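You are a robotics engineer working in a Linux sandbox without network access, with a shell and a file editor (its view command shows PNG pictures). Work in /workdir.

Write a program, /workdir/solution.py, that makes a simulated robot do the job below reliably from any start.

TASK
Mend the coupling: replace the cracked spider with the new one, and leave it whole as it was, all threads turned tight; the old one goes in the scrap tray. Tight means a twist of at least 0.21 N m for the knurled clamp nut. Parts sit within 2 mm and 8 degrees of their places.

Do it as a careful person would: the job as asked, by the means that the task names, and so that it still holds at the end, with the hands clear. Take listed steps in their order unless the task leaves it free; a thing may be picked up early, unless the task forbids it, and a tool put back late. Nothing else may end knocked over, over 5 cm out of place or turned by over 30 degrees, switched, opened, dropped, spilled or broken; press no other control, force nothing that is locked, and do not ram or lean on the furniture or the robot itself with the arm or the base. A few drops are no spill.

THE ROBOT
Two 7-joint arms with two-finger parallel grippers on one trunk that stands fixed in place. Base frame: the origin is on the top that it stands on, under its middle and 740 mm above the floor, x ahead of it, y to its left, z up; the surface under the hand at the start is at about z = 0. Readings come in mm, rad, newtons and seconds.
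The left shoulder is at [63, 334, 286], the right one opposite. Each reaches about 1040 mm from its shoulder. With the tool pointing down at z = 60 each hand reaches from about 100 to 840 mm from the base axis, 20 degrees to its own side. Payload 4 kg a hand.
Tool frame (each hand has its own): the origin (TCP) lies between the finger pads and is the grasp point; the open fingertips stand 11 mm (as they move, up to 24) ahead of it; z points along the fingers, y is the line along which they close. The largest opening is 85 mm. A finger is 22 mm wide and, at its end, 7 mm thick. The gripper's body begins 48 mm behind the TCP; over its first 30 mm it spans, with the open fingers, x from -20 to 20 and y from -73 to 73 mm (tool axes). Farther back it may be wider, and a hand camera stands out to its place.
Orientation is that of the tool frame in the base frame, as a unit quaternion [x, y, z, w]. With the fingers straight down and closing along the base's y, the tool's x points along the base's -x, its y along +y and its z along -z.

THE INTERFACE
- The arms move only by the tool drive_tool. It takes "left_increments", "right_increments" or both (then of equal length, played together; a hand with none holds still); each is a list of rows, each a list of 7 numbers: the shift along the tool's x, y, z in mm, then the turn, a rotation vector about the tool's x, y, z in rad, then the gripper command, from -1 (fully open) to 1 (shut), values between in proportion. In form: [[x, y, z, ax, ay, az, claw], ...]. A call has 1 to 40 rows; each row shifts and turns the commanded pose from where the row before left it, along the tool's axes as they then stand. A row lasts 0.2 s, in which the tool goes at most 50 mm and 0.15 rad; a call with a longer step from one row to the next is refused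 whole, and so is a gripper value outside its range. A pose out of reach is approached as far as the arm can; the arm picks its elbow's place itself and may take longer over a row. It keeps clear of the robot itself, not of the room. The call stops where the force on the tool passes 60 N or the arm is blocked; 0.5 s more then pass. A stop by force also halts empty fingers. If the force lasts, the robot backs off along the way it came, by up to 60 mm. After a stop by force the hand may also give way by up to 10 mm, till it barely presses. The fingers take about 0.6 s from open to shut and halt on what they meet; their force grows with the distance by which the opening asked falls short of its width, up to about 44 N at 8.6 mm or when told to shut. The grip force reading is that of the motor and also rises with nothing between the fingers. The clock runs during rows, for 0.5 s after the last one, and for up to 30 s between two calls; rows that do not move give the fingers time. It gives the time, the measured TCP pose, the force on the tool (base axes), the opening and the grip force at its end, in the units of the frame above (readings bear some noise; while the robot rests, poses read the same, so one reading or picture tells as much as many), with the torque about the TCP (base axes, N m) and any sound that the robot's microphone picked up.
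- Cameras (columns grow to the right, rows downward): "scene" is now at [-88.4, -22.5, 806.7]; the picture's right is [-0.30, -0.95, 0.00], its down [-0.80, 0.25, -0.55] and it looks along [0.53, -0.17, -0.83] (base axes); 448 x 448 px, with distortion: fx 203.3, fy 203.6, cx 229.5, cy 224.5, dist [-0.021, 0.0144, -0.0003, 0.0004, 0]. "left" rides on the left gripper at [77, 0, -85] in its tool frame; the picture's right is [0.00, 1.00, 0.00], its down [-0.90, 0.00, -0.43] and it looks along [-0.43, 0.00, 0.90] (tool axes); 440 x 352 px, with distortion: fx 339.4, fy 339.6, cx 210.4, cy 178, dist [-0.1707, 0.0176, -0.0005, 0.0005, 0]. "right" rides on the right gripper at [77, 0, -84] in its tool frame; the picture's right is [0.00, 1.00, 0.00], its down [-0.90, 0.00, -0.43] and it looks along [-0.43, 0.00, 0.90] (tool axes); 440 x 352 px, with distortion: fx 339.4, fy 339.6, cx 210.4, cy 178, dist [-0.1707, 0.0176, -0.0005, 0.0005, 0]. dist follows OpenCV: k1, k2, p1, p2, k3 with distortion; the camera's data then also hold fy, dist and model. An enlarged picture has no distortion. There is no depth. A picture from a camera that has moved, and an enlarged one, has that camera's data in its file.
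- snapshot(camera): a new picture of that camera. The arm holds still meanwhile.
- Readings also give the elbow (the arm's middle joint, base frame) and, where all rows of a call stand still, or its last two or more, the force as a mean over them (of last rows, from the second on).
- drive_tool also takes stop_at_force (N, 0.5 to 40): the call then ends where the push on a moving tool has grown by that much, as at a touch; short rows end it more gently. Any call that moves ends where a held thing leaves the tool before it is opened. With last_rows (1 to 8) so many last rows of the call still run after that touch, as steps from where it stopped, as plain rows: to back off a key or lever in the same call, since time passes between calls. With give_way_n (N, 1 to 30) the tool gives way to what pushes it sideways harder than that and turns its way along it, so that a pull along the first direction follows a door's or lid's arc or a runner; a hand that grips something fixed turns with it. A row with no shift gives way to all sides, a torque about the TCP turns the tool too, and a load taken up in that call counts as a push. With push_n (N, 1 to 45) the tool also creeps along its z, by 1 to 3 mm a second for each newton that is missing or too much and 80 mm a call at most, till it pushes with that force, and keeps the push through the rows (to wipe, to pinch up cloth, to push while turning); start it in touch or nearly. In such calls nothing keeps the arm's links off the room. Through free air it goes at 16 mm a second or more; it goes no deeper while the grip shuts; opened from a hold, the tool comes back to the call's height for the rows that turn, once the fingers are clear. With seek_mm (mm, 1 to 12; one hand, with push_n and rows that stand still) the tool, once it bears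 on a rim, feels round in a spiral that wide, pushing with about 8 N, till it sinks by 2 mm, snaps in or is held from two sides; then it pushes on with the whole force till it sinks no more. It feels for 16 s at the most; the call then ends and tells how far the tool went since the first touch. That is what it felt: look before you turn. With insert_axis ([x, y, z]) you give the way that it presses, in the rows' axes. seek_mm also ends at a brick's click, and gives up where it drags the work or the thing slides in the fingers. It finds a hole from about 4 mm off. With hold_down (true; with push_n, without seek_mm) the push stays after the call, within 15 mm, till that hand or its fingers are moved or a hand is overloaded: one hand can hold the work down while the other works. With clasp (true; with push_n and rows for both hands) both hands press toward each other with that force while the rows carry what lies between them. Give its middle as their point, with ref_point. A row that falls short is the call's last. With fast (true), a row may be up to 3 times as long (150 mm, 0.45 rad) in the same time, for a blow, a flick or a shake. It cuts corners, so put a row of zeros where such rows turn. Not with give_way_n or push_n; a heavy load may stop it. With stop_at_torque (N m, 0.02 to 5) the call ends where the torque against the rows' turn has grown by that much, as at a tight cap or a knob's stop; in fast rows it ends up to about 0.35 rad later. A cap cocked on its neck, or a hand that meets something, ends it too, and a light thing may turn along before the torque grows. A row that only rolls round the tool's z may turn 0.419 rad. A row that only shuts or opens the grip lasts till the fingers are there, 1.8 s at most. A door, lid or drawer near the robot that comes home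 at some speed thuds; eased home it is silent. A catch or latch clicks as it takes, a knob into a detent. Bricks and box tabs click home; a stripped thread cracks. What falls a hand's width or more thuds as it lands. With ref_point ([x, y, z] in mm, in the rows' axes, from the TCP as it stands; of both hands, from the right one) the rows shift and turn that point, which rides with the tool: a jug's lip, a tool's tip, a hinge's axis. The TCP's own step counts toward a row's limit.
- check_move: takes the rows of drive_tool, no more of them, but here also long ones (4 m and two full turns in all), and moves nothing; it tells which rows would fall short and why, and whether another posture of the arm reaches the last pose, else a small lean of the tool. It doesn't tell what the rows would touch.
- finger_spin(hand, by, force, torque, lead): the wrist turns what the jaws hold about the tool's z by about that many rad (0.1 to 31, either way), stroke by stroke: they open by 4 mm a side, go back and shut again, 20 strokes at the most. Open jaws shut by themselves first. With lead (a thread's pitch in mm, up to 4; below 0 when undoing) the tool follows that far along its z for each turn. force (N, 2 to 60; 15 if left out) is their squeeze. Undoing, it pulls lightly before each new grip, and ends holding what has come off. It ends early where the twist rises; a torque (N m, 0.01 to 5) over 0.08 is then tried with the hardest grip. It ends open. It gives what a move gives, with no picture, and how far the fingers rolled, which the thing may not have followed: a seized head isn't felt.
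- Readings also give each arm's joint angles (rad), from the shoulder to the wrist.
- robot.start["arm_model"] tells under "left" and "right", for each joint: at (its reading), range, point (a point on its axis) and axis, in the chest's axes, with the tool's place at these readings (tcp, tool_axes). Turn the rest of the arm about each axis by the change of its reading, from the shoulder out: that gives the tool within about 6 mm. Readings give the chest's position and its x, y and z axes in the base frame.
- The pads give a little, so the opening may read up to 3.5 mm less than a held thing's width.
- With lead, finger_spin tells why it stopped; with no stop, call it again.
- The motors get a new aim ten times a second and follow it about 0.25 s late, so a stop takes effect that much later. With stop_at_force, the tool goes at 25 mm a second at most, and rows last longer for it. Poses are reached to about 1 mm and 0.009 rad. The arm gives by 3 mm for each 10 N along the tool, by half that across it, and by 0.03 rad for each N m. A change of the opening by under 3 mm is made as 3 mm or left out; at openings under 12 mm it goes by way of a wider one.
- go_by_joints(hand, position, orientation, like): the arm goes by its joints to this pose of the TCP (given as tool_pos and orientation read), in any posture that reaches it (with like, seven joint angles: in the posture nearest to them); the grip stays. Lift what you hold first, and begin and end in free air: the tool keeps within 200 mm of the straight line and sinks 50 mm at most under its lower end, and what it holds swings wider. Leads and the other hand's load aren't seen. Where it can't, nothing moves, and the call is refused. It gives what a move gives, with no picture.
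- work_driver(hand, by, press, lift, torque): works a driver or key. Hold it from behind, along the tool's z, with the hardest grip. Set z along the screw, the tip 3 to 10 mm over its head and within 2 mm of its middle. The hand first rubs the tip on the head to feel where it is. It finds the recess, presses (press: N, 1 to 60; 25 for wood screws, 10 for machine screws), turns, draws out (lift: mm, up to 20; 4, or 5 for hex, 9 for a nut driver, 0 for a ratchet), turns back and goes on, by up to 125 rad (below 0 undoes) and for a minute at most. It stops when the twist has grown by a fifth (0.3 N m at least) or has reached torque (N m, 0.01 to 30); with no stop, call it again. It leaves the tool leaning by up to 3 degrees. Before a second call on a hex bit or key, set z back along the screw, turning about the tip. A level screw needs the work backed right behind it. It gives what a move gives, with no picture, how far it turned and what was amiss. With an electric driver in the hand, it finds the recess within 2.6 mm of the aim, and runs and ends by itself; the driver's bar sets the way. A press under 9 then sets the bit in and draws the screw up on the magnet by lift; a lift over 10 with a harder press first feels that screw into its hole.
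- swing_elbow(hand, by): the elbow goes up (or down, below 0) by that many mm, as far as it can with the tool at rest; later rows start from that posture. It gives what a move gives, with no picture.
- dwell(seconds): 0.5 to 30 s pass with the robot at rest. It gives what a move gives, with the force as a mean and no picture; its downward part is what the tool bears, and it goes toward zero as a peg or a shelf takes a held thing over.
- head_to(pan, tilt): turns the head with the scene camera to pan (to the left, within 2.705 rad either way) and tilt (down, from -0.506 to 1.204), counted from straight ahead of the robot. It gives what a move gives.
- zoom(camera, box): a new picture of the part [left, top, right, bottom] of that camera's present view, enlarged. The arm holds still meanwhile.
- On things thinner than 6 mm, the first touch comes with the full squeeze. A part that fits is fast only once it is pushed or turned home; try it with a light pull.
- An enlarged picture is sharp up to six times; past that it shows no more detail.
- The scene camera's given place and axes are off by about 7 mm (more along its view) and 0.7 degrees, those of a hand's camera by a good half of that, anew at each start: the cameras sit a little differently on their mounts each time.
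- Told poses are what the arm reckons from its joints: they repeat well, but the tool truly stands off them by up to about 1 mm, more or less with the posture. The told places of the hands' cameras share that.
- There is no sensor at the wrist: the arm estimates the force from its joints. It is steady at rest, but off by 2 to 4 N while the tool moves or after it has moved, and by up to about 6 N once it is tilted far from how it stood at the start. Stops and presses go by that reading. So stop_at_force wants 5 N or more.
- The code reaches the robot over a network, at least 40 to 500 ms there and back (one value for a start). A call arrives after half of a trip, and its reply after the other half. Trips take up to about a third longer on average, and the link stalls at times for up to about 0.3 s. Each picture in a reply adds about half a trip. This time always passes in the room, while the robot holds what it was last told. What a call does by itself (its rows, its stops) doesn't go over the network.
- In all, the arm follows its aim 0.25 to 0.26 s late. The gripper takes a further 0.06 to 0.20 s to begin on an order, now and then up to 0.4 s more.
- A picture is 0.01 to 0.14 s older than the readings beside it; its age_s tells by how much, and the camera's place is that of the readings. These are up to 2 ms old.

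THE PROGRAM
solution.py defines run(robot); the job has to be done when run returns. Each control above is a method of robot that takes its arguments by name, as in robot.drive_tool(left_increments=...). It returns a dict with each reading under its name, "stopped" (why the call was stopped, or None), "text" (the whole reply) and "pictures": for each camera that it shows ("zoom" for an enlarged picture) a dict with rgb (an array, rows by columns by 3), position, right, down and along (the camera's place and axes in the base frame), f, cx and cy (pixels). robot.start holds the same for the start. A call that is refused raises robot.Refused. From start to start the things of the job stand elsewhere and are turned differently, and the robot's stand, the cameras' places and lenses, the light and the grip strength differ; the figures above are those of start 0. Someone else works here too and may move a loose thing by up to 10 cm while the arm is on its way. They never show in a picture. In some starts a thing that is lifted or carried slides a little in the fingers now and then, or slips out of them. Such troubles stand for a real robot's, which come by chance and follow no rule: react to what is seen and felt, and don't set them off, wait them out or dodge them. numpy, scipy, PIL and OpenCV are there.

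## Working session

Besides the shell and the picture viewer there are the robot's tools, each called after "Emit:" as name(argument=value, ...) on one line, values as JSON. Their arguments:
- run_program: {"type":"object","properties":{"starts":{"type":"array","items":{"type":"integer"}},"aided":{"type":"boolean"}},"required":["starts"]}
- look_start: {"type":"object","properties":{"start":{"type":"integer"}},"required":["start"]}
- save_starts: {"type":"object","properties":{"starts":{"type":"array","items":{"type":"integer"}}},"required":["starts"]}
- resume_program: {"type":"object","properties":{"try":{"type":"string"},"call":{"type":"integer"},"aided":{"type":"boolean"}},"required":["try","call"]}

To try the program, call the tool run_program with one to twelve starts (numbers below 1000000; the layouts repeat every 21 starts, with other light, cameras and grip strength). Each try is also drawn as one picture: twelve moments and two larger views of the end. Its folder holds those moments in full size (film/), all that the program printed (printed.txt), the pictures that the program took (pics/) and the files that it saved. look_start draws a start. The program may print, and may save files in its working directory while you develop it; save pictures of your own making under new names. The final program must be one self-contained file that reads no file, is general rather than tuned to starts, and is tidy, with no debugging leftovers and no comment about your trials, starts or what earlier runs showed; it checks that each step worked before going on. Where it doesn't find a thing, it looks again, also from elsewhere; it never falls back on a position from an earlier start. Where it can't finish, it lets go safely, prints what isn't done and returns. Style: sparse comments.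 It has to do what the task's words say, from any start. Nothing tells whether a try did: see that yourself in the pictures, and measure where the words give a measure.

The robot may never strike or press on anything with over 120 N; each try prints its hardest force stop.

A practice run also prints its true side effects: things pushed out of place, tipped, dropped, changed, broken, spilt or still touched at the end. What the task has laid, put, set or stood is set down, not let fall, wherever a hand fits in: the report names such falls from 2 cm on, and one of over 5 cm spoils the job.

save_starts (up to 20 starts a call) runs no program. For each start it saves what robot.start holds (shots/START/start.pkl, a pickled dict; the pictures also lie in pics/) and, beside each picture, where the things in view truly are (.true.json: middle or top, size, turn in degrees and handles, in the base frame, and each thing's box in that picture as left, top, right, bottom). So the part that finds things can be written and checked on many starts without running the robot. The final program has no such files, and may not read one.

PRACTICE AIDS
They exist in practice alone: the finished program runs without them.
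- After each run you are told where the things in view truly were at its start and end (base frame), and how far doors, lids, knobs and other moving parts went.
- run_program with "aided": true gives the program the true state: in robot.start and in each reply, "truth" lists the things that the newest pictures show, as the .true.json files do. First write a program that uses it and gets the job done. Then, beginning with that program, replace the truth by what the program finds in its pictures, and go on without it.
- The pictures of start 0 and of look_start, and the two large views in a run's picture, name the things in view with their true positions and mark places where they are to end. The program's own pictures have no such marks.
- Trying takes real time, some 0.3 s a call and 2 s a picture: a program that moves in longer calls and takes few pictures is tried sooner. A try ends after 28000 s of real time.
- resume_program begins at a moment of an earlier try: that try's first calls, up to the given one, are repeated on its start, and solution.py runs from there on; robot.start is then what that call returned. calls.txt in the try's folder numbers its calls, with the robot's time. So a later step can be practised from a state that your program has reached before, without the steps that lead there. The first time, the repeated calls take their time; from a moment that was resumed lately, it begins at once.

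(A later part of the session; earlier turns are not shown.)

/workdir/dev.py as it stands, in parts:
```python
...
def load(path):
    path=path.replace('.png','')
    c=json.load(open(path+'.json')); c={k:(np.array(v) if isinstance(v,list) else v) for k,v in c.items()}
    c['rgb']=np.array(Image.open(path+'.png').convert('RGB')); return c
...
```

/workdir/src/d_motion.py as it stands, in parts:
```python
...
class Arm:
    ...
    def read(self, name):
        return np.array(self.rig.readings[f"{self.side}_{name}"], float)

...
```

Emit:
run_program(starts=[15,42,44,45,48,49,51,53,54,58,59,61], aided=true)

```text
start 15: the program ran to its end; ended at 913 s after 503 calls; force stops 0; side effects: none; picture: runs/016_start15/film.png
truly, at the start (base frame, mm): coupling stand middle [300.0, -156.0, 52.0], turned -98.0 degrees; new spider middle [158.0, -310.0, 16.0], turned -167.0 degrees; upper coupling hub middle [300.0, -156.0, 74.0], turned -38.0 degrees; knurled clamp nut middle [300.0, -156.0, 100.0], turned -98.0 degrees; scrap top [440.0, -365.0, 4.0], turned -90.0 degrees; scrap tray middle [440.0, -365.0, 13.0], turned -90.0 degrees; coupling leaflet middle [613.0, -273.0, 133.0], turned -89.0 degrees; parts board middle [253.0, -396.0, 10.0], turned -89.0 degrees; limiter leaflet middle [609.0, 185.0, 133.0], turned -90.0 degrees; limiter stand middle [320.0, 60.0, 40.0], turned -90.0 degrees; pressure plate middle [425.0, 220.0, 27.0], turned -55.0 degrees; plate sprocket middle [335.0, 220.0, 27.0], turned -90.0 degrees
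truly, at the end (base frame, mm): coupling stand middle [300.0, -156.0, 52.0], turned -98.0 degrees; new spider middle [300.0, -156.0, 62.0], turned 82.0 degrees; upper coupling hub middle [300.0, -156.0, 74.0], turned -38.0 degrees; knurled clamp nut middle [300.0, -156.0, 100.0], turned 75.0 degrees; cracked spider middle [442.0, -366.0, 12.0], turned -165.0 degrees; scrap top [440.0, -365.0, 4.0], turned -90.0 degrees; scrap tray middle [440.0, -365.0, 13.0], turned -90.0 degrees; friction lining middle [335.0, 310.0, 26.0], turned -90.0 degrees; parts board middle [253.0, -396.0, 10.0], turned -89.0 degrees; knurled adjusting nut middle [425.0, 310.0, 20.0], turned -90.0 degrees; wooden mallet middle [530.0, 485.0, 30.0], turned -2.0 degrees; bronze centre bush middle [245.0, 310.0, 27.0], turned -90.0 degrees; parts board middle [335.0, 265.0, 14.0], turned -90.0 degrees; coupling leaflet middle [613.0, -273.0, 133.0], turned -89.0 degrees; pressure plate middle [425.0, 220.0, 27.0], turned -55.0 degrees; plate sprocket middle [335.0, 220.0, 27.0], turned -90.0 degrees
Trouble: the hub slipped out of the fingers.
Trouble: the nut slipped out of the fingers.
The nut is down, and took a twist of 0.24 N m.
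The coupling is mended.
calls 503 clock 913.2

start 42: the program ran to its end; ended at 5294 s after 1589 calls; force stops 0; side effects: none; picture: runs/016_start42/film.png
truly, at the start (base frame, mm): coupling stand middle [248.0, -153.0, 52.0], turned -133.0 degrees; new spider middle [193.0, -332.0, 20.0], turned 23.0 degrees; upper coupling hub middle [248.0, -153.0, 74.0], turned -73.0 degrees; knurled clamp nut middle [248.0, -153.0, 100.0], turned -133.0 degrees; cracked spider middle [248.0, -153.0, 62.0], turned -133.0 degrees; scrap top [440.0, -365.0, 4.0], turned -90.0 degrees; scrap tray middle [440.0, -365.0, 13.0], turned -90.0 degrees; coupling leaflet middle [609.0, -285.0, 133.0], turned -90.0 degrees; parts board middle [247.0, -378.0, 10.0], turned -117.0 degrees; limiter leaflet middle [609.0, 185.0, 133.0], turned -90.0 degrees; limiter stand middle [320.0, 60.0, 40.0], turned -90.0 degrees; pressure plate middle [425.0, 220.0, 27.0], turned -55.0 degrees; plate sprocket middle [335.0, 220.0, 27.0], turned -90.0 degrees
truly, at the end (base frame, mm): coupling stand middle [248.0, -153.0, 52.0], turned -133.0 degrees; new spider middle [248.0, -153.0, 62.0], turned 107.0 degrees; upper coupling hub middle [-37.0, -292.0, 18.0], turned 8.0 degrees; knurled clamp nut middle [383.0, -190.0, 9.0], turned -28.0 degrees; cracked spider middle [442.0, -367.0, 12.0], turned 180.0 degrees; scrap top [440.0, -365.0, 4.0], turned -90.0 degrees; scrap tray middle [440.0, -365.0, 13.0], turned -90.0 degrees; friction lining middle [335.0, 310.0, 26.0], turned -90.0 degrees; knurled adjusting nut middle [425.0, 310.0, 20.0], turned -90.0 degrees; parts board middle [247.0, -378.0, 10.0], turned -117.0 degrees; wooden mallet middle [530.0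, 485.0, 30.0], turned -2.0 degrees; lid middle [650.0, 710.0, 153.0], turned -78.0 degrees; bronze centre bush middle [245.0, 310.0, 27.0], turned -90.0 degrees; coupling leaflet middle [609.0, -285.0, 133.0], turned -90.0 degrees; parts board middle [335.0, 265.0, 14.0], turned -90.0 degrees; pressure plate middle [425.0, 220.0, 27.0], turned -55.0 degrees
Trouble: the hub slipped out of the fingers.
Trouble: the hub could not be taken.
Trouble: the hub could not be taken.
Trouble: the hub is not to be seen.
Trouble: the hub is not to be seen.
Trouble: the hub is not to be seen.
Trouble: the hub is not to be seen.
Trouble: the hub is not to be seen.
Stopped: the hub is not to be seen. Not done: fit the hub; tighten the nut.
calls 1589 clock 5294.1

start 44: the program ran to its end; ended at 2528 s after 809 calls; force stops 0; side effects: none; picture: runs/016_start44/film.png
truly, at the start (base frame, mm): coupling stand middle [281.0, -189.0, 52.0], turned -77.0 degrees; new spider middle [264.0, -335.0, 20.0], turned 157.0 degrees; upper coupling hub middle [281.0, -189.0, 74.0], turned -17.0 degrees; knurled clamp nut middle [281.0, -189.0, 100.0], turned -77.0 degrees; cracked spider middle [281.0, -189.0, 62.0], turned -77.0 degrees; scrap top [390.0, -415.0, 4.0], turned -90.0 degrees; limiter leaflet middle [559.0, 135.0, 133.0], turned -90.0 degrees; coupling leaflet middle [563.0, -327.0, 133.0], turned -90.0 degrees; scrap tray middle [390.0, -415.0, 13.0], turned -90.0 degrees; parts board middle [225.0, -402.0, 10.0], turned -91.0 degrees; pressure plate middle [375.0, 170.0, 27.0], turned -55.0 degrees; limiter stand middle [270.0, 10.0, 40.0], turned -90.0 degrees; plate sprocket middle [285.0, 170.0, 27.0], turned -90.0 degrees; knurled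 adjusting nut middle [375.0, 260.0, 20.0], turned -90.0 degrees
truly, at the end (base frame, mm): coupling stand middle [281.0, -189.0, 52.0], turned -77.0 degrees; new spider middle [280.0, -189.0, 62.0], turned -137.0 degrees; upper coupling hub middle [-9.0, -161.0, 18.0], turned -177.0 degrees; knurled clamp nut middle [396.0, -125.0, 9.0], turned 66.0 degrees; cracked spider middle [389.0, -408.0, 12.0], turned -119.0 degrees; scrap top [387.0, -408.0, 4.0], turned -88.0 degrees; lid middle [600.0, 660.0, 153.0], turned -78.0 degrees; scrap tray middle [387.0, -408.0, 13.0], turned -88.0 degrees; coupling leaflet middle [563.0, -327.0, 133.0], turned -90.0 degrees; wooden mallet middle [480.0, 435.0, 30.0], turned -2.0 degrees; bench oil can middle [600.0, 660.0, 81.0], turned -78.0 degrees; parts board middle [225.0, -402.0, 10.0], turned -91.0 degrees; knurled adjusting nut middle [375.0, 260.0, 20.0], turned -90.0 degrees; friction lining middle [285.0, 260.0, 26.0], turned -90.0 degrees; bronze centre bush middle [195.0, 260.0, 27.0], turned -90.0 degrees; parts board middle [285.0, 215.0, 14.0], turned -90.0 degrees
Trouble: the hub slipped out of the fingers.
Trouble: the hub could not be taken.
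Trouble: the hub could not be taken.
Trouble: the hub could not be taken.
Trouble: the hub could not be taken.
Trouble: the hub could not be taken.
Trouble: the hub could not be taken.
Trouble: the hub is not to be seen.
Stopped: the hub is not to be seen. Not done: fit the hub; tighten the nut.
calls 809 clock 2528.1

start 45: the program ran to its end; ended at 1099 s after 576 calls; force stops 0; side effects: none; picture: runs/016_start45/film.png
truly, at the start (base frame, mm): coupling stand middle [249.0, -148.0, 52.0], turned -47.0 degrees; new spider middle [189.0, -309.0, 20.0], turned -45.0 degrees; upper coupling hub middle [249.0, -148.0, 74.0], turned 13.0 degrees; knurled clamp nut middle [249.0, -148.0, 100.0], turned -47.0 degrees; scrap top [440.0, -365.0, 4.0], turned -90.0 degrees; scrap tray middle [440.0, -365.0, 13.0], turned -90.0 degrees; parts board middle [273.0, -364.0, 10.0], turned -79.0 degrees; coupling leaflet middle [609.0, -285.0, 133.0], turned -90.0 degrees; limiter leaflet middle [609.0, 185.0, 133.0], turned -90.0 degrees; limiter stand middle [320.0, 60.0, 40.0], turned -90.0 degrees
truly, at the end (base frame, mm): coupling stand middle [249.0, -149.0, 52.0], turned -47.0 degrees; new spider middle [249.0, -149.0, 62.0], turned 12.0 degrees; upper coupling hub middle [249.0, -148.0, 74.0], turned 12.0 degrees; knurled clamp nut middle [249.0, -149.0, 100.0], turned -86.0 degrees; cracked spider middle [443.0, -367.0, 12.0], turned -120.0 degrees; scrap top [440.0, -365.0, 4.0], turned -90.0 degrees; scrap tray middle [440.0, -365.0, 13.0], turned -90.0 degrees; friction lining middle [335.0, 310.0, 26.0], turned -90.0 degrees; knurled adjusting nut middle [425.0, 310.0, 20.0], turned -90.0 degrees; parts board middle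 [273.0, -364.0, 10.0], turned -79.0 degrees; wooden mallet middle [530.0, 485.0, 30.0], turned -2.0 degrees; bronze centre bush middle [245.0, 310.0, 27.0], turned -90.0 degrees; coupling leaflet middle [609.0, -285.0, 133.0], turned -90.0 degrees; parts board middle [335.0, 265.0, 14.0], turned -90.0 degrees; pressure plate middle [425.0, 220.0, 27.0], turned -55.0 degrees; plate sprocket middle [335.0, 220.0, 27.0], turned -90.0 degrees
Trouble: the nut slipped out of the fingers.
Trouble: the hub slipped out of the fingers.
Trouble: the nut slipped out of the fingers.
Trouble: the nut slipped out of the fingers.
The nut is down, and took a twist of 0.30 N m.
The coupling is mended.
calls 576 clock 1098.5

start 48: the program ran to its end; ended at 1520 s after 726 calls; force stops 0; side effects: none; picture: runs/016_start48/film.png
truly, at the start (base frame, mm): coupling stand middle [175.0, -146.0, 52.0], turned -117.0 degrees; new spider middle [341.0, -239.0, 8.0], turned 11.0 degrees; upper coupling hub middle [175.0, -146.0, 74.0], turned -57.0 degrees; knurled clamp nut middle [175.0, -146.0, 100.0], turned -117.0 degrees; scrap top [440.0, -365.0, 4.0], turned -90.0 degrees; coupling leaflet middle [614.0, -329.0, 133.0], turned -91.0 degrees; scrap tray middle [440.0, -365.0, 13.0], turned -90.0 degrees; parts board middle [275.0, -365.0, 10.0], turned -90.0 degrees; limiter leaflet middle [609.0, 185.0, 133.0], turned -90.0 degrees; limiter stand middle [320.0, 60.0, 40.0], turned -90.0 degrees; pressure plate middle [425.0, 220.0, 27.0], turned -55.0 degrees
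truly, at the end (base frame, mm): coupling stand middle [175.0, -146.0, 52.0], turned -117.0 degrees; new spider middle [175.0, -146.0, 62.0], turned -57.0 degrees; upper coupling hub middle [175.0, -145.0, 74.0], turned -58.0 degrees; knurled clamp nut middle [175.0, -146.0, 100.0], turned -110.0 degrees; cracked spider middle [441.0, -365.0, 12.0], turned -120.0 degrees; scrap top [440.0, -365.0, 4.0], turned -90.0 degrees; scrap tray middle [440.0, -365.0, 13.0], turned -90.0 degrees; friction lining middle [335.0, 310.0, 26.0], turned -90.0 degrees; knurled adjusting nut middle [425.0, 310.0, 20.0], turned -90.0 degrees; parts board middle [275.0, -365.0, 10.0], turned -90.0 degrees; wooden mallet middle [530.0, 485.0, 30.0], turned -2.0 degrees; coupling leaflet middle [614.0, -329.0, 133.0], turned -91.0 degrees; lid middle [650.0, 710.0, 153.0], turned -78.0 degrees; bronze centre bush middle [245.0, 310.0, 27.0], turned -90.0 degrees; parts board middle [335.0, 265.0, 14.0], turned -90.0 degrees; pressure plate middle [425.0, 220.0, 27.0], turned -55.0 degrees
Trouble: the hub slipped out of the fingers.
Trouble: the hub slipped out of the fingers.
Trouble: the hub slipped out of the fingers.
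Trouble: the hub slipped out of the fingers.
Trouble: the hub slipped out of the fingers.
Trouble: the hub slipped out of the fingers.
Trouble: the nut slipped out of the fingers.
The nut is down, and took a twist of 0.35 N m.
The coupling is mended.
calls 726 clock 1520.2

start 49: the program ran to its end; ended at 5018 s after 1607 calls; force stops 0; side effects: none; picture: runs/016_start49/film.png
truly, at the start (base frame, mm): coupling stand middle [359.0, -157.0, 52.0], turned -38.0 degrees; new spider middle [233.0, -407.0, 20.0], turned 52.0 degrees; upper coupling hub middle [359.0, -157.0, 74.0], turned 22.0 degrees; knurled clamp nut middle [359.0, -157.0, 100.0], turned -38.0 degrees; cracked spider middle [359.0, -157.0, 62.0], turned -38.0 degrees; scrap top [440.0, -365.0, 4.0], turned -90.0 degrees; limiter leaflet middle [609.0, 185.0, 133.0], turned -90.0 degrees; coupling leaflet middle [609.0, -285.0, 133.0], turned -90.0 degrees; scrap tray middle [440.0, -365.0, 13.0], turned -90.0 degrees; parts board middle [250.0, -407.0, 10.0], turned -59.0 degrees; limiter stand middle [320.0, 60.0, 40.0], turned -90.0 degrees; pressure plate middle [425.0, 220.0, 27.0], turned -55.0 degrees; plate sprocket middle [335.0, 220.0, 27.0], turned -90.0 degrees
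truly, at the end (base frame, mm): 
Trouble: the new spider slipped out of the fingers.
Trouble: the hub slipped out of the fingers.
Trouble: the hub is not to be seen.
Trouble: the hub is not to be seen.
Trouble: the hub is not to be seen.
Trouble: the hub is not to be seen.
Trouble: the hub is not to be seen.
Trouble: the hub is not to be seen.
Trouble: the hub lies out of reach.
Stopped: the hub lies out of reach. Not done: fit the hub; tighten the nut.
calls 1607 clock 5018.2

start 51: the program ran to its end; ended at 3583 s after 1226 calls; force stops 0; side effects: none; picture: runs/016_start51/film.png
truly, at the start (base frame, mm): coupling stand middle [160.0, -54.0, 52.0], turned -87.0 degrees; new spider middle [404.0, -6.0, 8.0], turned 47.0 degrees; upper coupling hub middle [160.0, -54.0, 74.0], turned -27.0 degrees; knurled clamp nut middle [160.0, -54.0, 100.0], turned -87.0 degrees; cracked spider middle [160.0, -54.0, 62.0], turned -87.0 degrees; scrap top [440.0, -265.0, 4.0], turned -90.0 degrees; coupling leaflet middle [610.0, -206.0, 133.0], turned -89.0 degrees; scrap tray middle [440.0, -265.0, 13.0], turned -90.0 degrees; parts board middle [275.0, -265.0, 10.0], turned -90.0 degrees; limiter stand middle [320.0, 160.0, 40.0], turned -90.0 degrees; limiter leaflet middle [609.0, 285.0, 133.0], turned -90.0 degrees
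truly, at the end (base frame, mm): coupling stand middle [160.0, -54.0, 52.0], turned -87.0 degrees; new spider middle [161.0, -54.0, 62.0], turned 92.0 degrees; upper coupling hub middle [284.0, 36.0, 26.0], turned 6.0 degrees; knurled clamp nut middle [281.0, 2.0, 9.0], turned 19.0 degrees; cracked spider middle [441.0, -266.0, 12.0], turned -135.0 degrees; scrap top [440.0, -265.0, 4.0], turned -90.0 degrees; friction lining middle [335.0, 410.0, 26.0], turned -90.0 degrees; knurled adjusting nut middle [425.0, 410.0, 20.0], turned -90.0 degrees; bronze centre bush middle [245.0, 410.0, 27.0], turned -90.0 degrees; parts board middle [335.0, 365.0, 14.0], turned -90.0 degrees; pressure plate middle [425.0, 320.0, 27.0], turned -55.0 degrees; plate sprocket middle [335.0, 320.0, 27.0], turned -90.0 degrees; friction lining middle [245.0, 320.0, 26.0], turned -90.0 degrees; wooden mallet middle [530.0, 585.0, 30.0], turned -2.0 degrees; limiter leaflet middle [609.0, 285.0, 133.0], turned -90.0 degrees; scrap tray middle [440.0, -265.0, 13.0], turned -90.0 degrees
Trouble: the hub slipped out of the fingers.
Trouble: the hub slipped out of the fingers.
Trouble: the hub could not be taken.
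Trouble: the hub could not be taken.
Trouble: the hub could not be taken.
Trouble: the hub could not be taken.
Trouble: the hub could not be taken.
Trouble: the hub could not be taken.
Trouble: the hub could not be taken.
Stopped: the hub could not be taken. Not done: fit the hub; tighten the nut.
calls 1226 clock 3583.0

start 53: the program ran to its end; ended at 649 s after 363 calls; force stops 0; side effects: none; picture: runs/016_start53/film.png
truly, at the start (base frame, mm): coupling stand middle [156.0, 92.0, 52.0], turned -80.0 degrees; new spider middle [213.0, -157.0, 20.0], turned 113.0 degrees; upper coupling hub middle [156.0, 92.0, 74.0], turned -20.0 degrees; knurled clamp nut middle [156.0, 92.0, 100.0], turned -80.0 degrees; scrap top [352.0, 111.0, 4.0], turned 62.0 degrees; coupling leaflet middle [559.0, -14.0, 133.0], turned -90.0 degrees; limiter stand middle [270.0, 310.0, 40.0], turned -90.0 degrees; parts board middle [230.0, -130.0, 10.0], turned -115.0 degrees; limiter leaflet middle [559.0, 435.0, 133.0], turned -90.0 degrees; scrap tray middle [352.0, 111.0, 13.0], turned 62.0 degrees; pressure plate middle [375.0, 470.0, 27.0], turned -55.0 degrees; plate sprocket middle [285.0, 470.0, 27.0], turned -90.0 degrees; parts board middle [285.0, 515.0, 14.0], turned -90.0 degrees; knurled adjusting nut middle [375.0, 560.0, 20.0], turned -90.0 degrees; friction lining middle [285.0, 560.0, 26.0], turned -90.0 degrees
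truly, at the end (base frame, mm): coupling stand middle [156.0, 91.0, 52.0], turned -80.0 degrees; new spider middle [156.0, 91.0, 62.0], turned 100.0 degrees; upper coupling hub middle [156.0, 91.0, 74.0], turned -20.0 degrees; knurled clamp nut middle [156.0, 91.0, 100.0], turned 1.0 degrees; cracked spider middle [352.0, 112.0, 12.0], turned -30.0 degrees; scrap top [352.0, 111.0, 4.0], turned 62.0 degrees; pressure plate middle [375.0, 470.0, 27.0], turned -55.0 degrees; limiter leaflet middle [559.0, 435.0, 133.0], turned -90.0 degrees; knurled adjusting nut middle [375.0, 560.0, 20.0], turned -90.0 degrees; plate sprocket middle [285.0, 470.0, 27.0], turned -90.0 degrees; friction lining middle [285.0, 560.0, 26.0], turned -90.0 degrees; parts board middle [285.0, 515.0, 14.0], turned -90.0 degrees; limiter stand middle [270.0, 310.0, 40.0], turned -90.0 degrees; wooden mallet middle [480.0, 735.0, 30.0], turned -2.0 degrees
Trouble: the hub slipped out of the fingers.
Trouble: the nut slipped out of the fingers.
The nut is down, and took a twist of 0.41 N m.
The coupling is mended.
calls 363 clock 649.0

start 54: the program ran to its end; ended at 722 s after 372 calls; force stops 0; side effects: none; picture: runs/016_start54/film.png
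truly, at the start (base frame, mm): coupling stand middle [370.0, -155.0, 52.0], turned -34.0 degrees; new spider middle [218.0, -372.0, 20.0], turned 144.0 degrees; upper coupling hub middle [370.0, -155.0, 74.0], turned 26.0 degrees; knurled clamp nut middle [370.0, -155.0, 100.0], turned -34.0 degrees; cracked spider middle [370.0, -155.0, 62.0], turned -34.0 degrees; scrap top [440.0, -365.0, 4.0], turned -90.0 degrees; coupling leaflet middle [609.0, -285.0, 133.0], turned -90.0 degrees; limiter leaflet middle [609.0, 185.0, 133.0], turned -90.0 degrees; limiter stand middle [320.0, 60.0, 40.0], turned -90.0 degrees; scrap tray middle [440.0, -365.0, 13.0], turned -90.0 degrees; pressure plate middle [425.0, 220.0, 27.0], turned -55.0 degrees; plate sprocket middle [335.0, 220.0, 27.0], turned -90.0 degrees; parts board middle [215.0, -355.0, 10.0], turned -89.0 degrees
truly, at the end (base frame, mm): coupling stand middle [370.0, -155.0, 52.0], turned -34.0 degrees; new spider middle [369.0, -155.0, 62.0], turned -94.0 degrees; upper coupling hub middle [370.0, -155.0, 75.0], turned 26.0 degrees; knurled clamp nut middle [498.0, -30.0, 16.0], turned -130.0 degrees; cracked spider middle [440.0, -365.0, 12.0], turned -75.0 degrees; scrap top [440.0, -365.0, 4.0], turned -90.0 degrees; scrap tray middle [440.0, -365.0, 13.0], turned -90.0 degrees; friction lining middle [335.0, 310.0, 26.0], turned -90.0 degrees; knurled adjusting nut middle [425.0, 310.0, 20.0], turned -90.0 degrees; wooden mallet middle [530.0, 485.0, 30.0], turned -2.0 degrees; bronze centre bush middle [245.0, 310.0, 27.0], turned -90.0 degrees; parts board middle [215.0, -356.0, 10.0], turned -89.0 degrees; coupling leaflet middle [609.0, -285.0, 133.0], turned -90.0 degrees; parts board middle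 [335.0, 265.0, 14.0], turned -90.0 degrees; pressure plate middle [425.0, 220.0, 27.0], turned -55.0 degrees; plate sprocket middle [335.0, 220.0, 27.0], turned -90.0 degrees
Trouble: the hub slipped out of the fingers.
Trouble: the nut slipped out of the fingers.
Trouble: the nut lies out of reach.
Trouble: the nut lies out of reach.
Trouble: the nut lies out of reach.
Trouble: the nut lies out of reach.
Trouble: the nut lies out of reach.
Trouble: the nut lies out of reach.
Trouble: the nut lies out of reach.
Stopped: the nut lies out of reach. Not done: tighten the nut.
calls 372 clock 722.0

start 58: the program ran to its end; ended at 782 s after 403 calls; force stops 0; side effects: none; picture: runs/016_start58/film.png
truly, at the start (base frame, mm): coupling stand middle [312.0, -172.0, 52.0], turned -24.0 degrees; new spider middle [216.0, -422.0, 20.0], turned 142.0 degrees; upper coupling hub middle [312.0, -172.0, 74.0], turned 36.0 degrees; knurled clamp nut middle [312.0, -172.0, 100.0], turned -24.0 degrees; cracked spider middle [312.0, -172.0, 62.0], turned -24.0 degrees; scrap top [440.0, -365.0, 4.0], turned -90.0 degrees; limiter leaflet middle [609.0, 185.0, 133.0], turned -90.0 degrees; limiter stand middle [320.0, 60.0, 40.0], turned -90.0 degrees; coupling leaflet middle [609.0, -266.0, 133.0], turned -91.0 degrees; parts board middle [271.0, -387.0, 10.0], turned -82.0 degrees; scrap tray middle [440.0, -365.0, 13.0], turned -90.0 degrees; pressure plate middle [425.0, 220.0, 27.0], turned -55.0 degrees
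truly, at the end (base frame, mm): coupling stand middle [312.0, -172.0, 52.0], turned -24.0 degrees; new spider middle [313.0, -172.0, 62.0], turned -84.0 degrees; upper coupling hub middle [312.0, -173.0, 74.0], turned 37.0 degrees; knurled clamp nut middle [312.0, -172.0, 100.0], turned -50.0 degrees; cracked spider middle [442.0, -366.0, 12.0], turned -120.0 degrees; scrap top [440.0, -365.0, 4.0], turned -90.0 degrees; scrap tray middle [440.0, -365.0, 13.0], turned -90.0 degrees; parts board middle [271.0, -387.0, 10.0], turned -82.0 degrees; friction lining middle [335.0, 310.0, 26.0], turned -90.0 degrees; knurled adjusting nut middle [425.0, 310.0, 20.0], turned -90.0 degrees; bronze centre bush middle [245.0, 310.0, 27.0], turned -90.0 degrees; parts board middle [335.0, 265.0, 14.0], turned -90.0 degrees; coupling leaflet middle [609.0, -266.0, 133.0], turned -91.0 degrees; pressure plate middle [425.0, 220.0, 27.0], turned -55.0 degrees; plate sprocket middle [335.0, 220.0, 27.0], turned -90.0 degrees; friction lining middle [245.0, 220.0, 26.0], turned -90.0 degrees
Trouble: the hub slipped out of the fingers.
Trouble: the nut slipped out of the fingers.
The nut is down, and took a twist of 0.42 N m.
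The coupling is mended.
calls 403 clock 782.4

start 59: the program ran to its end; ended at 868 s after 404 calls; force stops 0; side effects: none; picture: runs/016_start59/film.png
truly, at the start (base frame, mm): coupling stand middle [286.0, -176.0, 52.0], turned -129.0 degrees; new spider middle [276.0, -325.0, 20.0], turned -65.0 degrees; upper coupling hub middle [286.0, -176.0, 74.0], turned -69.0 degrees; knurled clamp nut middle [286.0, -176.0, 100.0], turned -129.0 degrees; scrap top [390.0, -415.0, 4.0], turned -90.0 degrees; limiter leaflet middle [559.0, 135.0, 133.0], turned -90.0 degrees; pressure plate middle [375.0, 170.0, 27.0], turned -55.0 degrees; scrap tray middle [390.0, -415.0, 13.0], turned -90.0 degrees; limiter stand middle [270.0, 10.0, 40.0], turned -90.0 degrees; coupling leaflet middle [559.0, -335.0, 133.0], turned -90.0 degrees; parts board middle [226.0, -417.0, 10.0], turned -86.0 degrees; plate sprocket middle [285.0, 170.0, 27.0], turned -90.0 degrees; knurled adjusting nut middle [375.0, 260.0, 20.0], turned -90.0 degrees
truly, at the end (base frame, mm): coupling stand middle [286.0, -176.0, 52.0], turned -129.0 degrees; new spider middle [286.0, -176.0, 62.0], turned 171.0 degrees; upper coupling hub middle [286.0, -176.0, 74.0], turned -69.0 degrees; knurled clamp nut middle [286.0, -176.0, 100.0], turned 114.0 degrees; cracked spider middle [392.0, -415.0, 12.0], turned -120.0 degrees; scrap top [390.0, -415.0, 4.0], turned -90.0 degrees; scrap tray middle [390.0, -415.0, 13.0], turned -90.0 degrees; coupling leaflet middle [559.0, -335.0, 133.0], turned -90.0 degrees; wooden mallet middle [480.0, 435.0, 30.0], turned -2.0 degrees; parts board middle [226.0, -418.0, 10.0], turned -86.0 degrees; knurled adjusting nut middle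 [375.0, 260.0, 20.0], turned -90.0 degrees; friction lining middle [285.0, 260.0, 26.0], turned -90.0 degrees; bronze centre bush middle [195.0, 260.0, 27.0], turned -90.0 degrees; parts board middle [285.0, 215.0, 14.0], turned -90.0 degrees
Trouble: the hub slipped out of the fingers.
Trouble: the nut slipped out of the fingers.
The nut is down, and took a twist of 0.33 N m.
The coupling is mended.
calls 404 clock 867.4

start 61: the program ran to its end; ended at 786 s after 429 calls; force stops 0; side effects: none; picture: runs/016_start61/film.png
truly, at the start (base frame, mm): coupling stand middle [265.0, -147.0, 52.0], turned -89.0 degrees; new spider middle [409.0, -139.0, 8.0], turned 7.0 degrees; upper coupling hub middle [265.0, -147.0, 74.0], turned -29.0 degrees; knurled clamp nut middle [265.0, -147.0, 100.0], turned -89.0 degrees; scrap top [440.0, -365.0, 4.0], turned -90.0 degrees; limiter leaflet middle [609.0, 185.0, 133.0], turned -90.0 degrees; coupling leaflet middle [609.0, -285.0, 133.0], turned -90.0 degrees; scrap tray middle [440.0, -365.0, 13.0], turned -90.0 degrees; limiter stand middle [320.0, 60.0, 40.0], turned -90.0 degrees; pressure plate middle [425.0, 220.0, 27.0], turned -55.0 degrees; parts board middle [275.0, -365.0, 10.0], turned -90.0 degrees; plate sprocket middle [335.0, 220.0, 27.0], turned -90.0 degrees
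truly, at the end (base frame, mm): coupling stand middle [265.0, -147.0, 52.0], turned -89.0 degrees; new spider middle [265.0, -147.0, 62.0], turned 31.0 degrees; upper coupling hub middle [265.0, -147.0, 74.0], turned -29.0 degrees; knurled clamp nut middle [265.0, -147.0, 100.0], turned 103.0 degrees; cracked spider middle [443.0, -367.0, 12.0], turned 180.0 degrees; scrap top [440.0, -365.0, 4.0], turned -90.0 degrees; scrap tray middle [440.0, -365.0, 13.0], turned -90.0 degrees; friction lining middle [335.0, 310.0, 26.0], turned -90.0 degrees; knurled adjusting nut middle [425.0, 310.0, 20.0], turned -90.0 degrees; parts board middle [275.0, -365.0, 10.0], turned -90.0 degrees; wooden mallet middle [530.0, 485.0, 30.0], turned -2.0 degrees; bronze centre bush middle [245.0, 310.0, 27.0], turned -90.0 degrees; coupling leaflet middle [609.0, -285.0, 133.0], turned -90.0 degrees; parts board middle [335.0, 265.0, 14.0], turned -90.0 degrees; pressure plate middle [425.0, 220.0, 27.0], turned -55.0 degrees; plate sprocket middle [335.0, 220.0, 27.0], turned -90.0 degrees
Trouble: the hub slipped out of the fingers.
Trouble: the nut slipped out of the fingers.
The nut is down, and took a twist of 0.27 N m.
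The coupling is mended.
calls 429 clock 786.2
```

```bash
cd /workdir && cat > /tmp/tq.py <<'E'
import gzip,pickle,sys,numpy as np
for run in sys.argv[1:]:
    log=pickle.load(gzip.open(f'/workdir/runs/{run}/rec.pkl.gz'))
    print(run)
    out=[]
    last=max(n for n,(name,k,r) in enumerate(log) if 'stop_at_torque' in k)
    for n in range(last,len(log)):
        name,k,r=log[n]
        if name!='drive_tool': continue
        key=[x for x in k if 'incre' in x][0]; h=key.split('_')[0]; a=np.array(k[key])
        if n==last: print('  stroke',r['stopped'],r[h+'_ft_torque'],'grip',r[h+'_finger_force'])
        if len(a)==1 and abs(abs(a[0,5])-0.06)<1e-3: out.append(f"{r[h+'_ft_torque'][2]:.2f}")
        elif out and out[-1]!='|': out.append('|')
    print('  ',' '.join(out))
E
python3 /tmp/tq.py 016_start15 016_start61 016_start45 016_start59 016_start48 016_start53 016_start58 015_start25 015_start39 015_start18 015_start34 015_start26 015_start22 015_start29; cat /tmp/o10.txt | awk '$6=="false"{print $3,$5}' | sort -k2 -r | head
```

```text
016_start15
  stroke stopped in row 2 (right hand): the torque grew by the amount asked; the commanded pose is now the measured one [0.22, -0.22, 0.05] grip 40.5
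   0.46 0.55 0.55 0.53 0.36 0.26 0.17 0.23 0.44 0.48 0.45 0.39 0.28 0.49 | 0.06 0.10 0.02 0.02 0.08 0.19 0.22 0.20 |
016_start61
  stroke stopped in row 8 (right hand): the torque grew by the amount asked; the commanded pose is now the measured one [-0.16, -0.37, 0.05] grip 35.6
   0.06 0.14 0.19 0.12 0.21 0.30 0.39 0.52 0.47 0.37 0.37 0.23 0.08 0.24 | 0.09 -0.05 0.01 0.10 0.09 0.03 0.08 0.00 |
016_start45
  stroke stopped in row 15 (right hand): the torque grew by the amount asked; the commanded pose is now the measured one [-0.24, 0.01, -0.14] grip 33.7
   0.27 0.18 0.11 0.09 0.17 0.27 0.20 0.11 0.32 -0.07 0.32 0.39 0.40 0.32 | -0.09 -0.13 -0.18 -0.01 -0.05 0.02 0.04 -0.04 |
016_start59
  stroke stopped in row 11 (right hand): the torque grew by the amount asked; the commanded pose is now the measured one [-0.35, 0.09, -0.33] grip 37.4
   0.25 0.44 0.56 0.58 0.47 0.43 0.18 0.33 0.38 0.53 0.59 0.48 0.52 0.32 | 0.02 0.00 0.03 0.11 0.14 0.10 0.16 0.20 |
016_start48
  stroke stopped in row 10 (left hand): the torque grew by the amount asked; the commanded pose is now the measured one [0.06, -0.21, 0.01] grip 37.2
   0.22 0.39 0.48 0.50 0.32 0.34 0.20 0.16 0.45 0.46 0.36 0.32 0.27 0.32 | 0.00 -0.02 0.10 -0.02 -0.03 -0.17 -0.09 -0.02 |
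016_start53
  stroke stopped in row 15 (right hand): the torque grew by the amount asked; the commanded pose is now the measured one [-0.42, 0.06, -0.4] grip 42.0
   -0.22 0.04 0.35 0.18 0.21 0.11 0.19 0.24 0.49 0.55 0.36 0.26 0.27 0.12 | -0.20 -0.17 -0.22 -0.18 -0.20 -0.05 -0.01 -0.01 |
016_start58
  stroke stopped in row 10 (right hand): the torque grew by the amount asked; the commanded pose is now the measured one [0.14, -0.18, -0.41] grip 35.0
   0.21 0.11 0.02 0.17 0.31 0.30 0.15 0.19 0.04 0.29 0.39 0.39 0.30 0.20 | -0.03 -0.10 -0.16 -0.21 -0.24 -0.24 -0.21 -0.15 |
015_start25
  stroke stopped in row 13 (right hand): the torque grew by the amount asked; the commanded pose is now the measured one [0.05, 0.06, -0.16] grip 35.5
   0.21 0.15 0.12 0.18 0.28 0.24 0.47 0.36 0.47 0.33 0.36 0.23 0.39 0.47 | 0.13 -0.01 0.11 0.05 -0.03 -0.13 -0.03 0.06 |
015_start39
  stroke stopped in row 9 (right hand): the torque grew by the amount asked; the commanded pose is now the measured one [0.26, 0.56, 0.13] grip 37.5
   0.12 0.22 0.31 0.30 0.22 0.15 0.31 0.43 0.45 0.55 0.53 0.41 0.17 0.14 | 0.05 -0.11 0.03 0.04 0.00 -0.01 0.05 0.08 |
015_start18
  stroke stopped in row 15 (right hand): the torque grew by the amount asked; the commanded pose is now the measured one [-0.4, -0.04, -0.33] grip 36.0
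   0.24 0.28 0.30 0.27 0.35 0.20 0.25 0.30 0.43 0.42 0.29 0.25 0.10 0.08 | 0.03 -0.02 -0.04 -0.05 0.03 -0.02 -0.02 0.03 |
015_start34
  stroke stopped in row 9 (right hand): the torque grew by the amount asked; the commanded pose is now the measured one [0.13, 0.11, 0.09] grip 31.2
   0.35 0.24 0.11 0.47 0.31 0.58 0.54 0.56 0.43 0.38 0.34 0.41 0.53 0.53 | 0.07 0.13 0.05 0.17 0.10 0.06 0.00 0.17 |
015_start26
  stroke stopped in row 2 (right hand): the torque grew by the amount asked; the commanded pose is now the measured one [0.3, 0.06, -0.2] grip 34.8
   0.24 0.35 0.63 0.45 0.35 0.28 0.27 0.13 0.26 0.45 0.45 0.39 0.28 0.32 | 0.23 0.07 0.01 -0.03 0.05 0.02 0.08 0.20 |
015_start22
  stroke stopped in row 9 (right hand): the torque grew by the amount asked; the commanded pose is now the measured one [-0.02, -0.05, -0.04] grip 34.6
   0.26 0.47 0.49 0.47 0.38 0.29 0.28 0.16 0.33 0.36 0.35 0.37 0.30 0.33 | -0.09 -0.10 -0.11 -0.02 -0.01 0.09 0.08 -0.02 |
015_start29
  stroke stopped in row 10 (right hand): the torque grew by the amount asked; the commanded pose is now the measured one [0.06, -0.03, -0.26] grip 37.0
   0.31 0.31 0.17 0.21 0.38 0.53 0.38 0.24 0.26 0.08 0.09 0.38 0.34 0.24 | -0.08 -0.06 0.06 0.01 -0.10 -0.16 -0.14 -0.08 |
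0.58 0.70
0.44 0.66
0.67 0.65
0.66 0.64
0.64 0.64
0.56 0.63
0.64 0.62
0.63 0.62
0.43 0.62
0.61 0.61
```

```bash
cd /workdir && cat > /tmp/nat.py <<'E'
import gzip,pickle,sys,glob,numpy as np
W={'upper coupling hub':42,'knurled clamp nut':31,'new spider':56,'cracked spider':56}
for f in sorted(glob.glob('/workdir/runs/0*/rec.pkl.gz')):
    run=f.split('/')[-2]
    if 'slipped' not in open(f.replace('rec.pkl.gz','printed.txt')).read(): continue
    try: log=pickle.load(gzip.open(f))
    except Exception as e: continue
    for n,(name,k,r) in enumerate(log):
        if name=='drive_tool' and 'left the tool' in (r.get('stopped') or ''):
            key=[x for x in k if 'incre' in x][0]; h=key.split('_')[0]
            if r[h+'_width']>25 and r[h+'_width']<60 and np.array(k[key])[-1,6]<0.9: continue
            w=log[n-1][2].get(h+'_width') or log[n-2][2].get(h+'_width') or log[n-3][2].get(h+'_width') or 0
            nm='hub' if abs(w-42)<4 else 'nut' if abs(w-31)<4 else 'spider' if w>45 else '?'
            p=np.array(r[h+'_tool_pos']); seen=None
            for m in range(n+1,min(n+60,len(log))):
                c=[t for t in log[m][2].get('truth',[]) if nm in t['name'] and 'centre' in t and t['name'] in W]
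                c=sorted(c,key=lambda t:np.hypot(*(np.array(t['centre'])-p)[:2]))
                if c and log[m][0]!='drive_tool': seen=c[0]; break
            print(run,n,nm,p.round(),'->',(seen['centre'],seen.get('tilt'),round(np.hypot(*(np.array(seen['centre'])-p)[:2]))) if seen else None,flush=True)
E
timeout 570 python3 /tmp/nat.py
```

```text
010_start2 186 nut [ 392. -118.  154.] -> ([390.0, -116.0, 50.0], 177, 3)
011_start22 96 hub [ 245. -144.  154.] -> ([245.0, -145.0, 75.0], 0, 2)
011_start30 83 nut [244. -38. 164.] -> ([291.0, -55.0, 9.0], 180, 50)
011_start30 152 hub [161.  86.  80.] -> ([152.0, 108.0, 18.0], 0, 23)
011_start35 199 nut [ 254. -204.  165.] -> ([140.0, -213.0, 17.0], 130, 114)
013_start24 194 hub [164. -33.  78.] -> ([159.0, -34.0, 18.0], 0, 5)
013_start26 195 hub [442. -30. 153.] -> ([415.0, 72.0, 18.0], 180, 106)
014_start18 191 spider [283. -25.  71.] -> ([282.0, -21.0, 8.0], 0, 4)
014_start34 346 nut [ 276. -107.  159.] -> ([196.0, -116.0, 9.0], 180, 80)
014_start34 537 nut [186. -18. 156.] -> ([174.0, -38.0, 9.0], 0, 23)
015_start14 291 spider [ 364. -209.   56.] -> ([393.0, -367.0, 12.0], 0, 160)
015_start18 324 hub [364.  -4. 166.] -> ([429.0, -132.0, 26.0], 114, 144)
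015_start22 278 nut [197. -19.  57.] -> ([199.0, -12.0, 9.0], 0, 7)
015_start26 122 spider [ 350. -156.  126.] -> ([351.0, -157.0, 62.0], 0, 1)
015_start26 184 spider [ 208. -332.  165.] -> ([170.0, -336.0, 20.0], 0, 38)
015_start26 260 spider [333. -78. 165.] -> ([351.0, -156.0, 62.0], 0, 80)
015_start34 190 spider [ 200. -110.   57.] -> ([404.0, -125.0, 62.0], 0, 204)
016_start45 114 nut [365. -91. 163.] -> None
016_start45 345 nut [ 394. -107.  126.] -> ([402.0, -77.0, 9.0], 180, 31)
016_start48 208 hub [188.   3. 165.] -> ([240.0, 147.0, 155.0], 180, 153)
016_start48 246 hub [160.  65. 166.] -> ([138.0, 131.0, 26.0], 114, 69)
016_start48 317 hub [ 395. -120.   78.] -> ([389.0, -88.0, 25.0], 56, 32)
016_start48 358 hub [164.  44. 165.] -> ([80.0, 97.0, 155.0], 180, 100)
016_start48 497 hub [ 361. -102.  165.] -> ([338.0, -129.0, 27.0], 133, 35)
016_start49 174 spider [268. -54. 165.] -> ([227.0, -12.0, 8.0], 0, 59)
016_start51 105 hub [161. -55. 165.] -> ([160.0, -54.0, 75.0], 0, 1)
```

```bash
cd /workdir && cat > /tmp/track.py <<'E'
import gzip,pickle,sys,numpy as np
run,key=sys.argv[1:3]
log=pickle.load(gzip.open(f'/workdir/runs/{run}/rec.pkl.gz'))
last=None
for n,(name,k,r) in enumerate(log):
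    for t in r.get('truth',[]):
        if key in t['name'] and 'centre' in t and t['centre'][2]<45:
            c=np.array(t['centre'])
            if last is None or np.linalg.norm(c-last)>5: print(n,c,'tilt',t.get('tilt'),'yaw',t['yaw'],end=' | ')
            last=c
print()
E
for r in 42 44 49 51; do echo start$r; python3 /tmp/track.py 016_start$r upper; done; python3 /tmp/track.py 016_start54 'clamp nut'
```

```text
start42
111 [176. -45.  25.] tilt 1 yaw -44.0 | 112 [176. -45.  18.] tilt 0 yaw -44.0 | 186 [167.  30.  18.] tilt 0 yaw -50.0 | 187 [167.  37.  18.] tilt 0 yaw -51.0 | 207 [ -38. -291.   21.] tilt 11 yaw 6.0 | 
start44
111 [152. -69.  24.] tilt 1 yaw 15.0 | 112 [151. -68.  18.] tilt 0 yaw 15.0 | 204 [   9. -181.   28.] tilt 30 yaw 174.0 | 205 [  -9. -161.   18.] tilt 0 yaw -177.0 | 
start49
111 [231. -93.  24.] tilt 1 yaw 45.0 | 112 [231. -93.  18.] tilt 0 yaw 45.0 | 212 [75. 18. 19.] tilt 175 yaw -151.0 | 
start51
146 [288. -85.  24.] tilt 1 yaw -44.0 | 147 [287. -85.  18.] tilt 0 yaw -44.0 | 211 [283.  34.  26.] tilt 116 yaw 6.0 | 
92 [439. -45.  36.] tilt 1 yaw 49.0 | 93 [440. -45.  15.] tilt 1 yaw 49.0 | 94 [440. -45.   9.] tilt 1 yaw 49.0 | 261 [441. -45.  39.] tilt 0 yaw 49.0 | 264 [501. -27.  16.] tilt 88 yaw -128.0 | 
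```

```bash
cd /workdir && (timeout 560 python3 replay.py 016_start51 200 400 2>&1 | grep -v 'rated ' | cut -c1-200 > /tmp/r51.txt &) ; timeout 560 python3 replay.py 016_start44 170 330 2>&1 | grep -v 'rated ' | cut -c1-200 > /tmp/r44.txt; head -70 /tmp/r44.txt; echo; head -75 /tmp/r51.txt
```

```text
173   360 pick new spider right
174     0   best_grasp -> (right, [158.   63.   22.6] y-45.0 t0.0, 56.00)
177     0   measure new spider -> ([157.7  63.7   0.2] y105.0 t0.4, 0.99) TRUE [157.0, 64.0, 8.0] y-105.0 t0
177     0 close_in right new spider [157.6  63.9  22.8] y-45.0 t0.4 56.00
180   373 lift right
182   376 slide_on right [..] 54.00
185     0   measure new spider -> ([ 288.7 -223.   115.4] y73.1 t1.0, 0.97) TRUE [289.0, -223.0, 124.0] y-137.0 t1
185     0   grip [  0.4   0.  -24.2] y150.2 t0.8
186     0   refine lower hub -> ([ 280.3 -188.8    0. ] y-77.1 t0.0, 0.91) TRUE [281.0, -189.0, 52.0] y-77.0 t0
190   394 check_seat right new spider
193     0   measure new spider -> ([ 280.2 -189.3   54.1] y-47.1 t0.6, 0.81) TRUE [280.0, -189.0, 62.0] y-137.0 t0
193     0 put_on hub
193     0 fetch hub right
193     0 pick hub right
194     0   best_grasp -> (right, [152.  -69.   46.6] y-75.0 t0.0, 42.00)
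197     0   measure hub -> ([151.6 -68.    0.7] y15.4 t0.4, 0.87) TRUE [152.0, -68.0, 18.0] y15.0 t0
197     0 close_in right hub [151.6 -67.7  47.2] y-74.6 t0.4 42.00
200   414 lift right
202   417 slide_on right (0.00) 57.00
204   422 !!! TROUBLE in slide_on: the hub slipped out of the fingers
Trouble: the hub slipped out of the fingers.
204   422 recover _
205   423 put_on hub
205   423 fetch hub right
205   423 pick hub right
205   423 find hub
210     0   measure hub -> ([  40.3 -436.3   23.8] y8.4 t51.2, 0.27) TRUE [-9.0, -161.0, 18.0] y-177.0 t0
213     0   measure hub -> ([  70.7 -442.7   32.5] y22.4 t53.3, 0.34) TRUE [-9.0, -161.0, 18.0] y-177.0 t0
216     0   measure hub -> ([ 188.5 -544.7   34.2] y47.9 t65.4, 0.46) TRUE [-9.0, -161.0, 18.0] y-177.0 t0
219     0   measure hub -> ([ 187.6 -526.7   26.8] y-40.9 t85.4, 0.49) TRUE [-9.0, -161.0, 18.0] y-177.0 t0
222     0   measure hub -> ([ 147.2 -573.7   39.2] y13.0 t110.7, 0.08) TRUE [-9.0, -161.0, 18.0] y-177.0 t0
225     0   measure hub -> ([ 168.5 -568.6   25.3] y31.9 t72.7, 0.10) TRUE [-9.0, -161.0, 18.0] y-177.0 t0
228     0   sightings hub -> ([284.7  13.1   0. ] y67.1 t0.0) TRUE [-9.0, -161.0, 18.0] y-177.0 t0
233     0   sightings hub -> ([278.3  14.2  14. ] y79.8 t0.0) TRUE [-9.0, -161.0, 18.0] y-177.0 t0
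236     0   sightings hub -> ([ 264.1 -242.7    0. ] y75.6 t0.0, [ 124.2 -329.4   34.8] y0.0 t180.0, [ 123.9 -365.6   34.8] y0.0 t180.0) TRUE [-9.0, -161.0, 18.0] y-177.0 t0
239     0   measure hub -> ([ 281.7 -279.5   26.2] y94.6 t79.3, 0.54) TRUE [-9.0, -161.0, 18.0] y-177.0 t0
242     0   measure hub -> ([ 258.7 -228.3   23.5] y19.6 t64.6, 0.52) TRUE [-9.0, -161.0, 18.0] y-177.0 t0
245     0   measure hub -> ([  88.5 -332.5   37.7] y-64.3 t124.6, 0.33) TRUE [-9.0, -161.0, 18.0] y-177.0 t0
248     0   measure hub -> ([ 115.1 -334.    37.3] y-27.8 t126.9, 0.42) TRUE [-9.0, -161.0, 18.0] y-177.0 t0
251     0   measure hub -> ([ 123.3 -347.7   43.4] y-25.8 t116.2, 0.48) TRUE [-9.0, -161.0, 18.0] y-177.0 t0
254     0   measure hub -> ([ 120.1 -347.2   34.1] y-60.0 t116.7, 0.00) TRUE [-9.0, -161.0, 18.0] y-177.0 t0
255   610 calibrate left
265     0   fit_camera new spider -> ([-0.8  2.6 -2.1] y-0.1 t0.4, [ 279.8 -189.3   54. ] y12.3 t0.0, 0.78) TRUE [280.0, -189.0, 62.0] y-137.0 t0
268     0   sightings hub -> ([273.4   3.9  14. ] y11.7 t0.0) TRUE [-9.0, -161.0, 18.0] y-177.0 t0
272     0   sightings hub -> ([269.3  10.9  14. ] y18.2 t0.0, [486.7 -72.3  48.8] y-90.0 t180.0, [ 498.4 -108.2   34.8] y135.0 t180.0) TRUE [-9.0, -161.0, 18.0] y-177.0 t0
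275     0   measure hub -> ([ 501.9 -101.9   47.8] y-156.1 t92.4, 0.62) TRUE [-9.0, -161.0, 18.0] y-177.0 t0
278     0   measure hub -> ([ 510.6 -101.2   50.1] y-139.2 t90.0, 0.66) TRUE [-9.0, -161.0, 18.0] y-177.0 t0
281     0   measure hub -> ([489.3 -76.7  38. ] y112.8 t81.9, 0.62) TRUE [-9.0, -161.0, 18.0] y-177.0 t0
284     0   measure hub -> ([479.5 -72.4  49.6] y107.7 t79.1, 0.61) TRUE [-9.0, -161.0, 18.0] y-177.0 t0
287     0   measure hub -> ([ 485.6 -112.8   56.8] y-79.0 t105.8, 0.54) TRUE [-9.0, -161.0, 18.0] y-177.0 t0
290     0   measure hub -> ([507.4 -77.9  47. ] y34.9 t67.1, 0.62) TRUE [-9.0, -161.0, 18.0] y-177.0 t0
293     0   sightings hub -> ([ 465.9 -378.3   34.8] y-104.0 t180.0, [ 485.6 -187.2   48.8] y0.0 t180.0, [ 328.  -240.8    0. ] y98.5 t0.0) TRUE [-9.0, -161.0, 18.0] y-177.0 t0
296     0   measure hub -> ([ 435.4 -395.    42.7] y-67.8 t95.8, 0.64) TRUE [-9.0, -161.0, 18.0] y-177.0 t0
299     0   measure hub -> ([ 435.9 -391.5   44.1] y-47.6 t96.8, 0.68) TRUE [-9.0, -161.0, 18.0] y-177.0 t0
300     0   best_grasp -> (right, [ 449.6 -391.4   53.2] y-179.6 t20.1, 54.00)
303     0   measure hub -> ([ 436.  -391.6   41.7] y-29.2 t98.2, 0.66) TRUE [-9.0, -161.0, 18.0] y-177.0 t0
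306     0   best_grasp -> (right, [ 449.6 -391.5   50.4] y-179.7 t20.1, 54.00)
308     0   measure hub -> ([ 436.3 -383.3   40.6] y-80.9 t97.9, 0.66) TRUE [-9.0, -161.0, 18.0] y-177.0 t0
309     0   best_grasp -> (right, [ 449.9 -383.2   49.4] y-179.5 t20.1, 54.00)
311     0   measure hub -> ([ 436.4 -402.5   39.9] y-36.6 t97.9, 0.67) TRUE [-9.0, -161.0, 18.0] y-177.0 t0
312     0   best_grasp -> (right, [ 450.  -402.4   48.8] y-179.5 t20.1, 54.00)
314     0   measure hub -> ([ 436.6 -388.    42.3] y-26.7 t98.3, 0.67) TRUE [-9.0, -161.0, 18.0] y-177.0 t0
315     0   best_grasp -> (right, [ 450.1 -387.9   51. ] y-179.6 t20.1, 54.00)
317     0   measure hub -> ([ 436.3 -382.9   41.7] y-24.7 t98.1, 0.68) TRUE [-9.0, -161.0, 18.0] y-177.0 t0
318     0   best_grasp -> (right, [ 449.9 -382.8   50.5] y-179.6 t20.1, 54.00)
320     0   measure hub -> ([ 436.4 -382.9   42.5] y-24.9 t98.0, 0.68) TRUE [-9.0, -161.0, 18.0] y-177.0 t0
320     0 close_in right hub [ 449.9 -382.8   51.3] y-179.5 t20.1 54.00
326     0   best_grasp -> (right, [ 450.  -382.8   51.3] y-179.6 t20.1, 54.00)
328     0   measure hub -> ([ 436.4 -383.8   42.5] y-25.3 t98.3, 0.69) TRUE [-9.0, -161.0, 18.0] y-177.0 t0
328     0 close_in right hub [ 450.1 -383.6   51.2] y-179.4 t19.7 54.00
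```

```bash
cd /workdir && (nohup python3 -u replay.py 016_start51 200 330 > /tmp/r51.txt 2>&1 &) ; (nohup python3 -u replay.py 016_start54 255 300 > /tmp/r54.txt 2>&1 &) ; python3 - <<'E'
import gzip,pickle
for run,lo,hi in [('016_start51',211,260),('016_start54',264,290),('016_start49',212,240)]:
    log=pickle.load(gzip.open(f'/workdir/runs/{run}/rec.pkl.gz'))
    print(run,[(n,log[n][0][0]+':'+log[n][1]['camera'][0]) for n in range(lo,hi) if log[n][0] in('zoom','snapshot')])
E
```

```text
016_start51 [(214, 's:s'), (217, 'z:r'), (220, 'z:r'), (223, 'z:r'), (226, 'z:r'), (230, 'z:r'), (232, 's:s'), (236, 'z:r'), (239, 'z:r'), (243, 'z:r'), (245, 's:s'), (249, 'z:r'), (252, 'z:r'), (255, 'z:r'), (259, 'z:r')]
016_start54 [(267, 's:s'), (270, 'z:r'), (273, 'z:r'), (276, 'z:r'), (279, 'z:r'), (282, 's:r'), (285, 'z:r'), (288, 'z:r')]
016_start49 [(214, 's:s'), (217, 'z:r'), (220, 'z:r'), (223, 'z:r'), (226, 'z:r'), (229, 'z:r'), (232, 'z:r'), (235, 'z:r'), (238, 's:r')]
```

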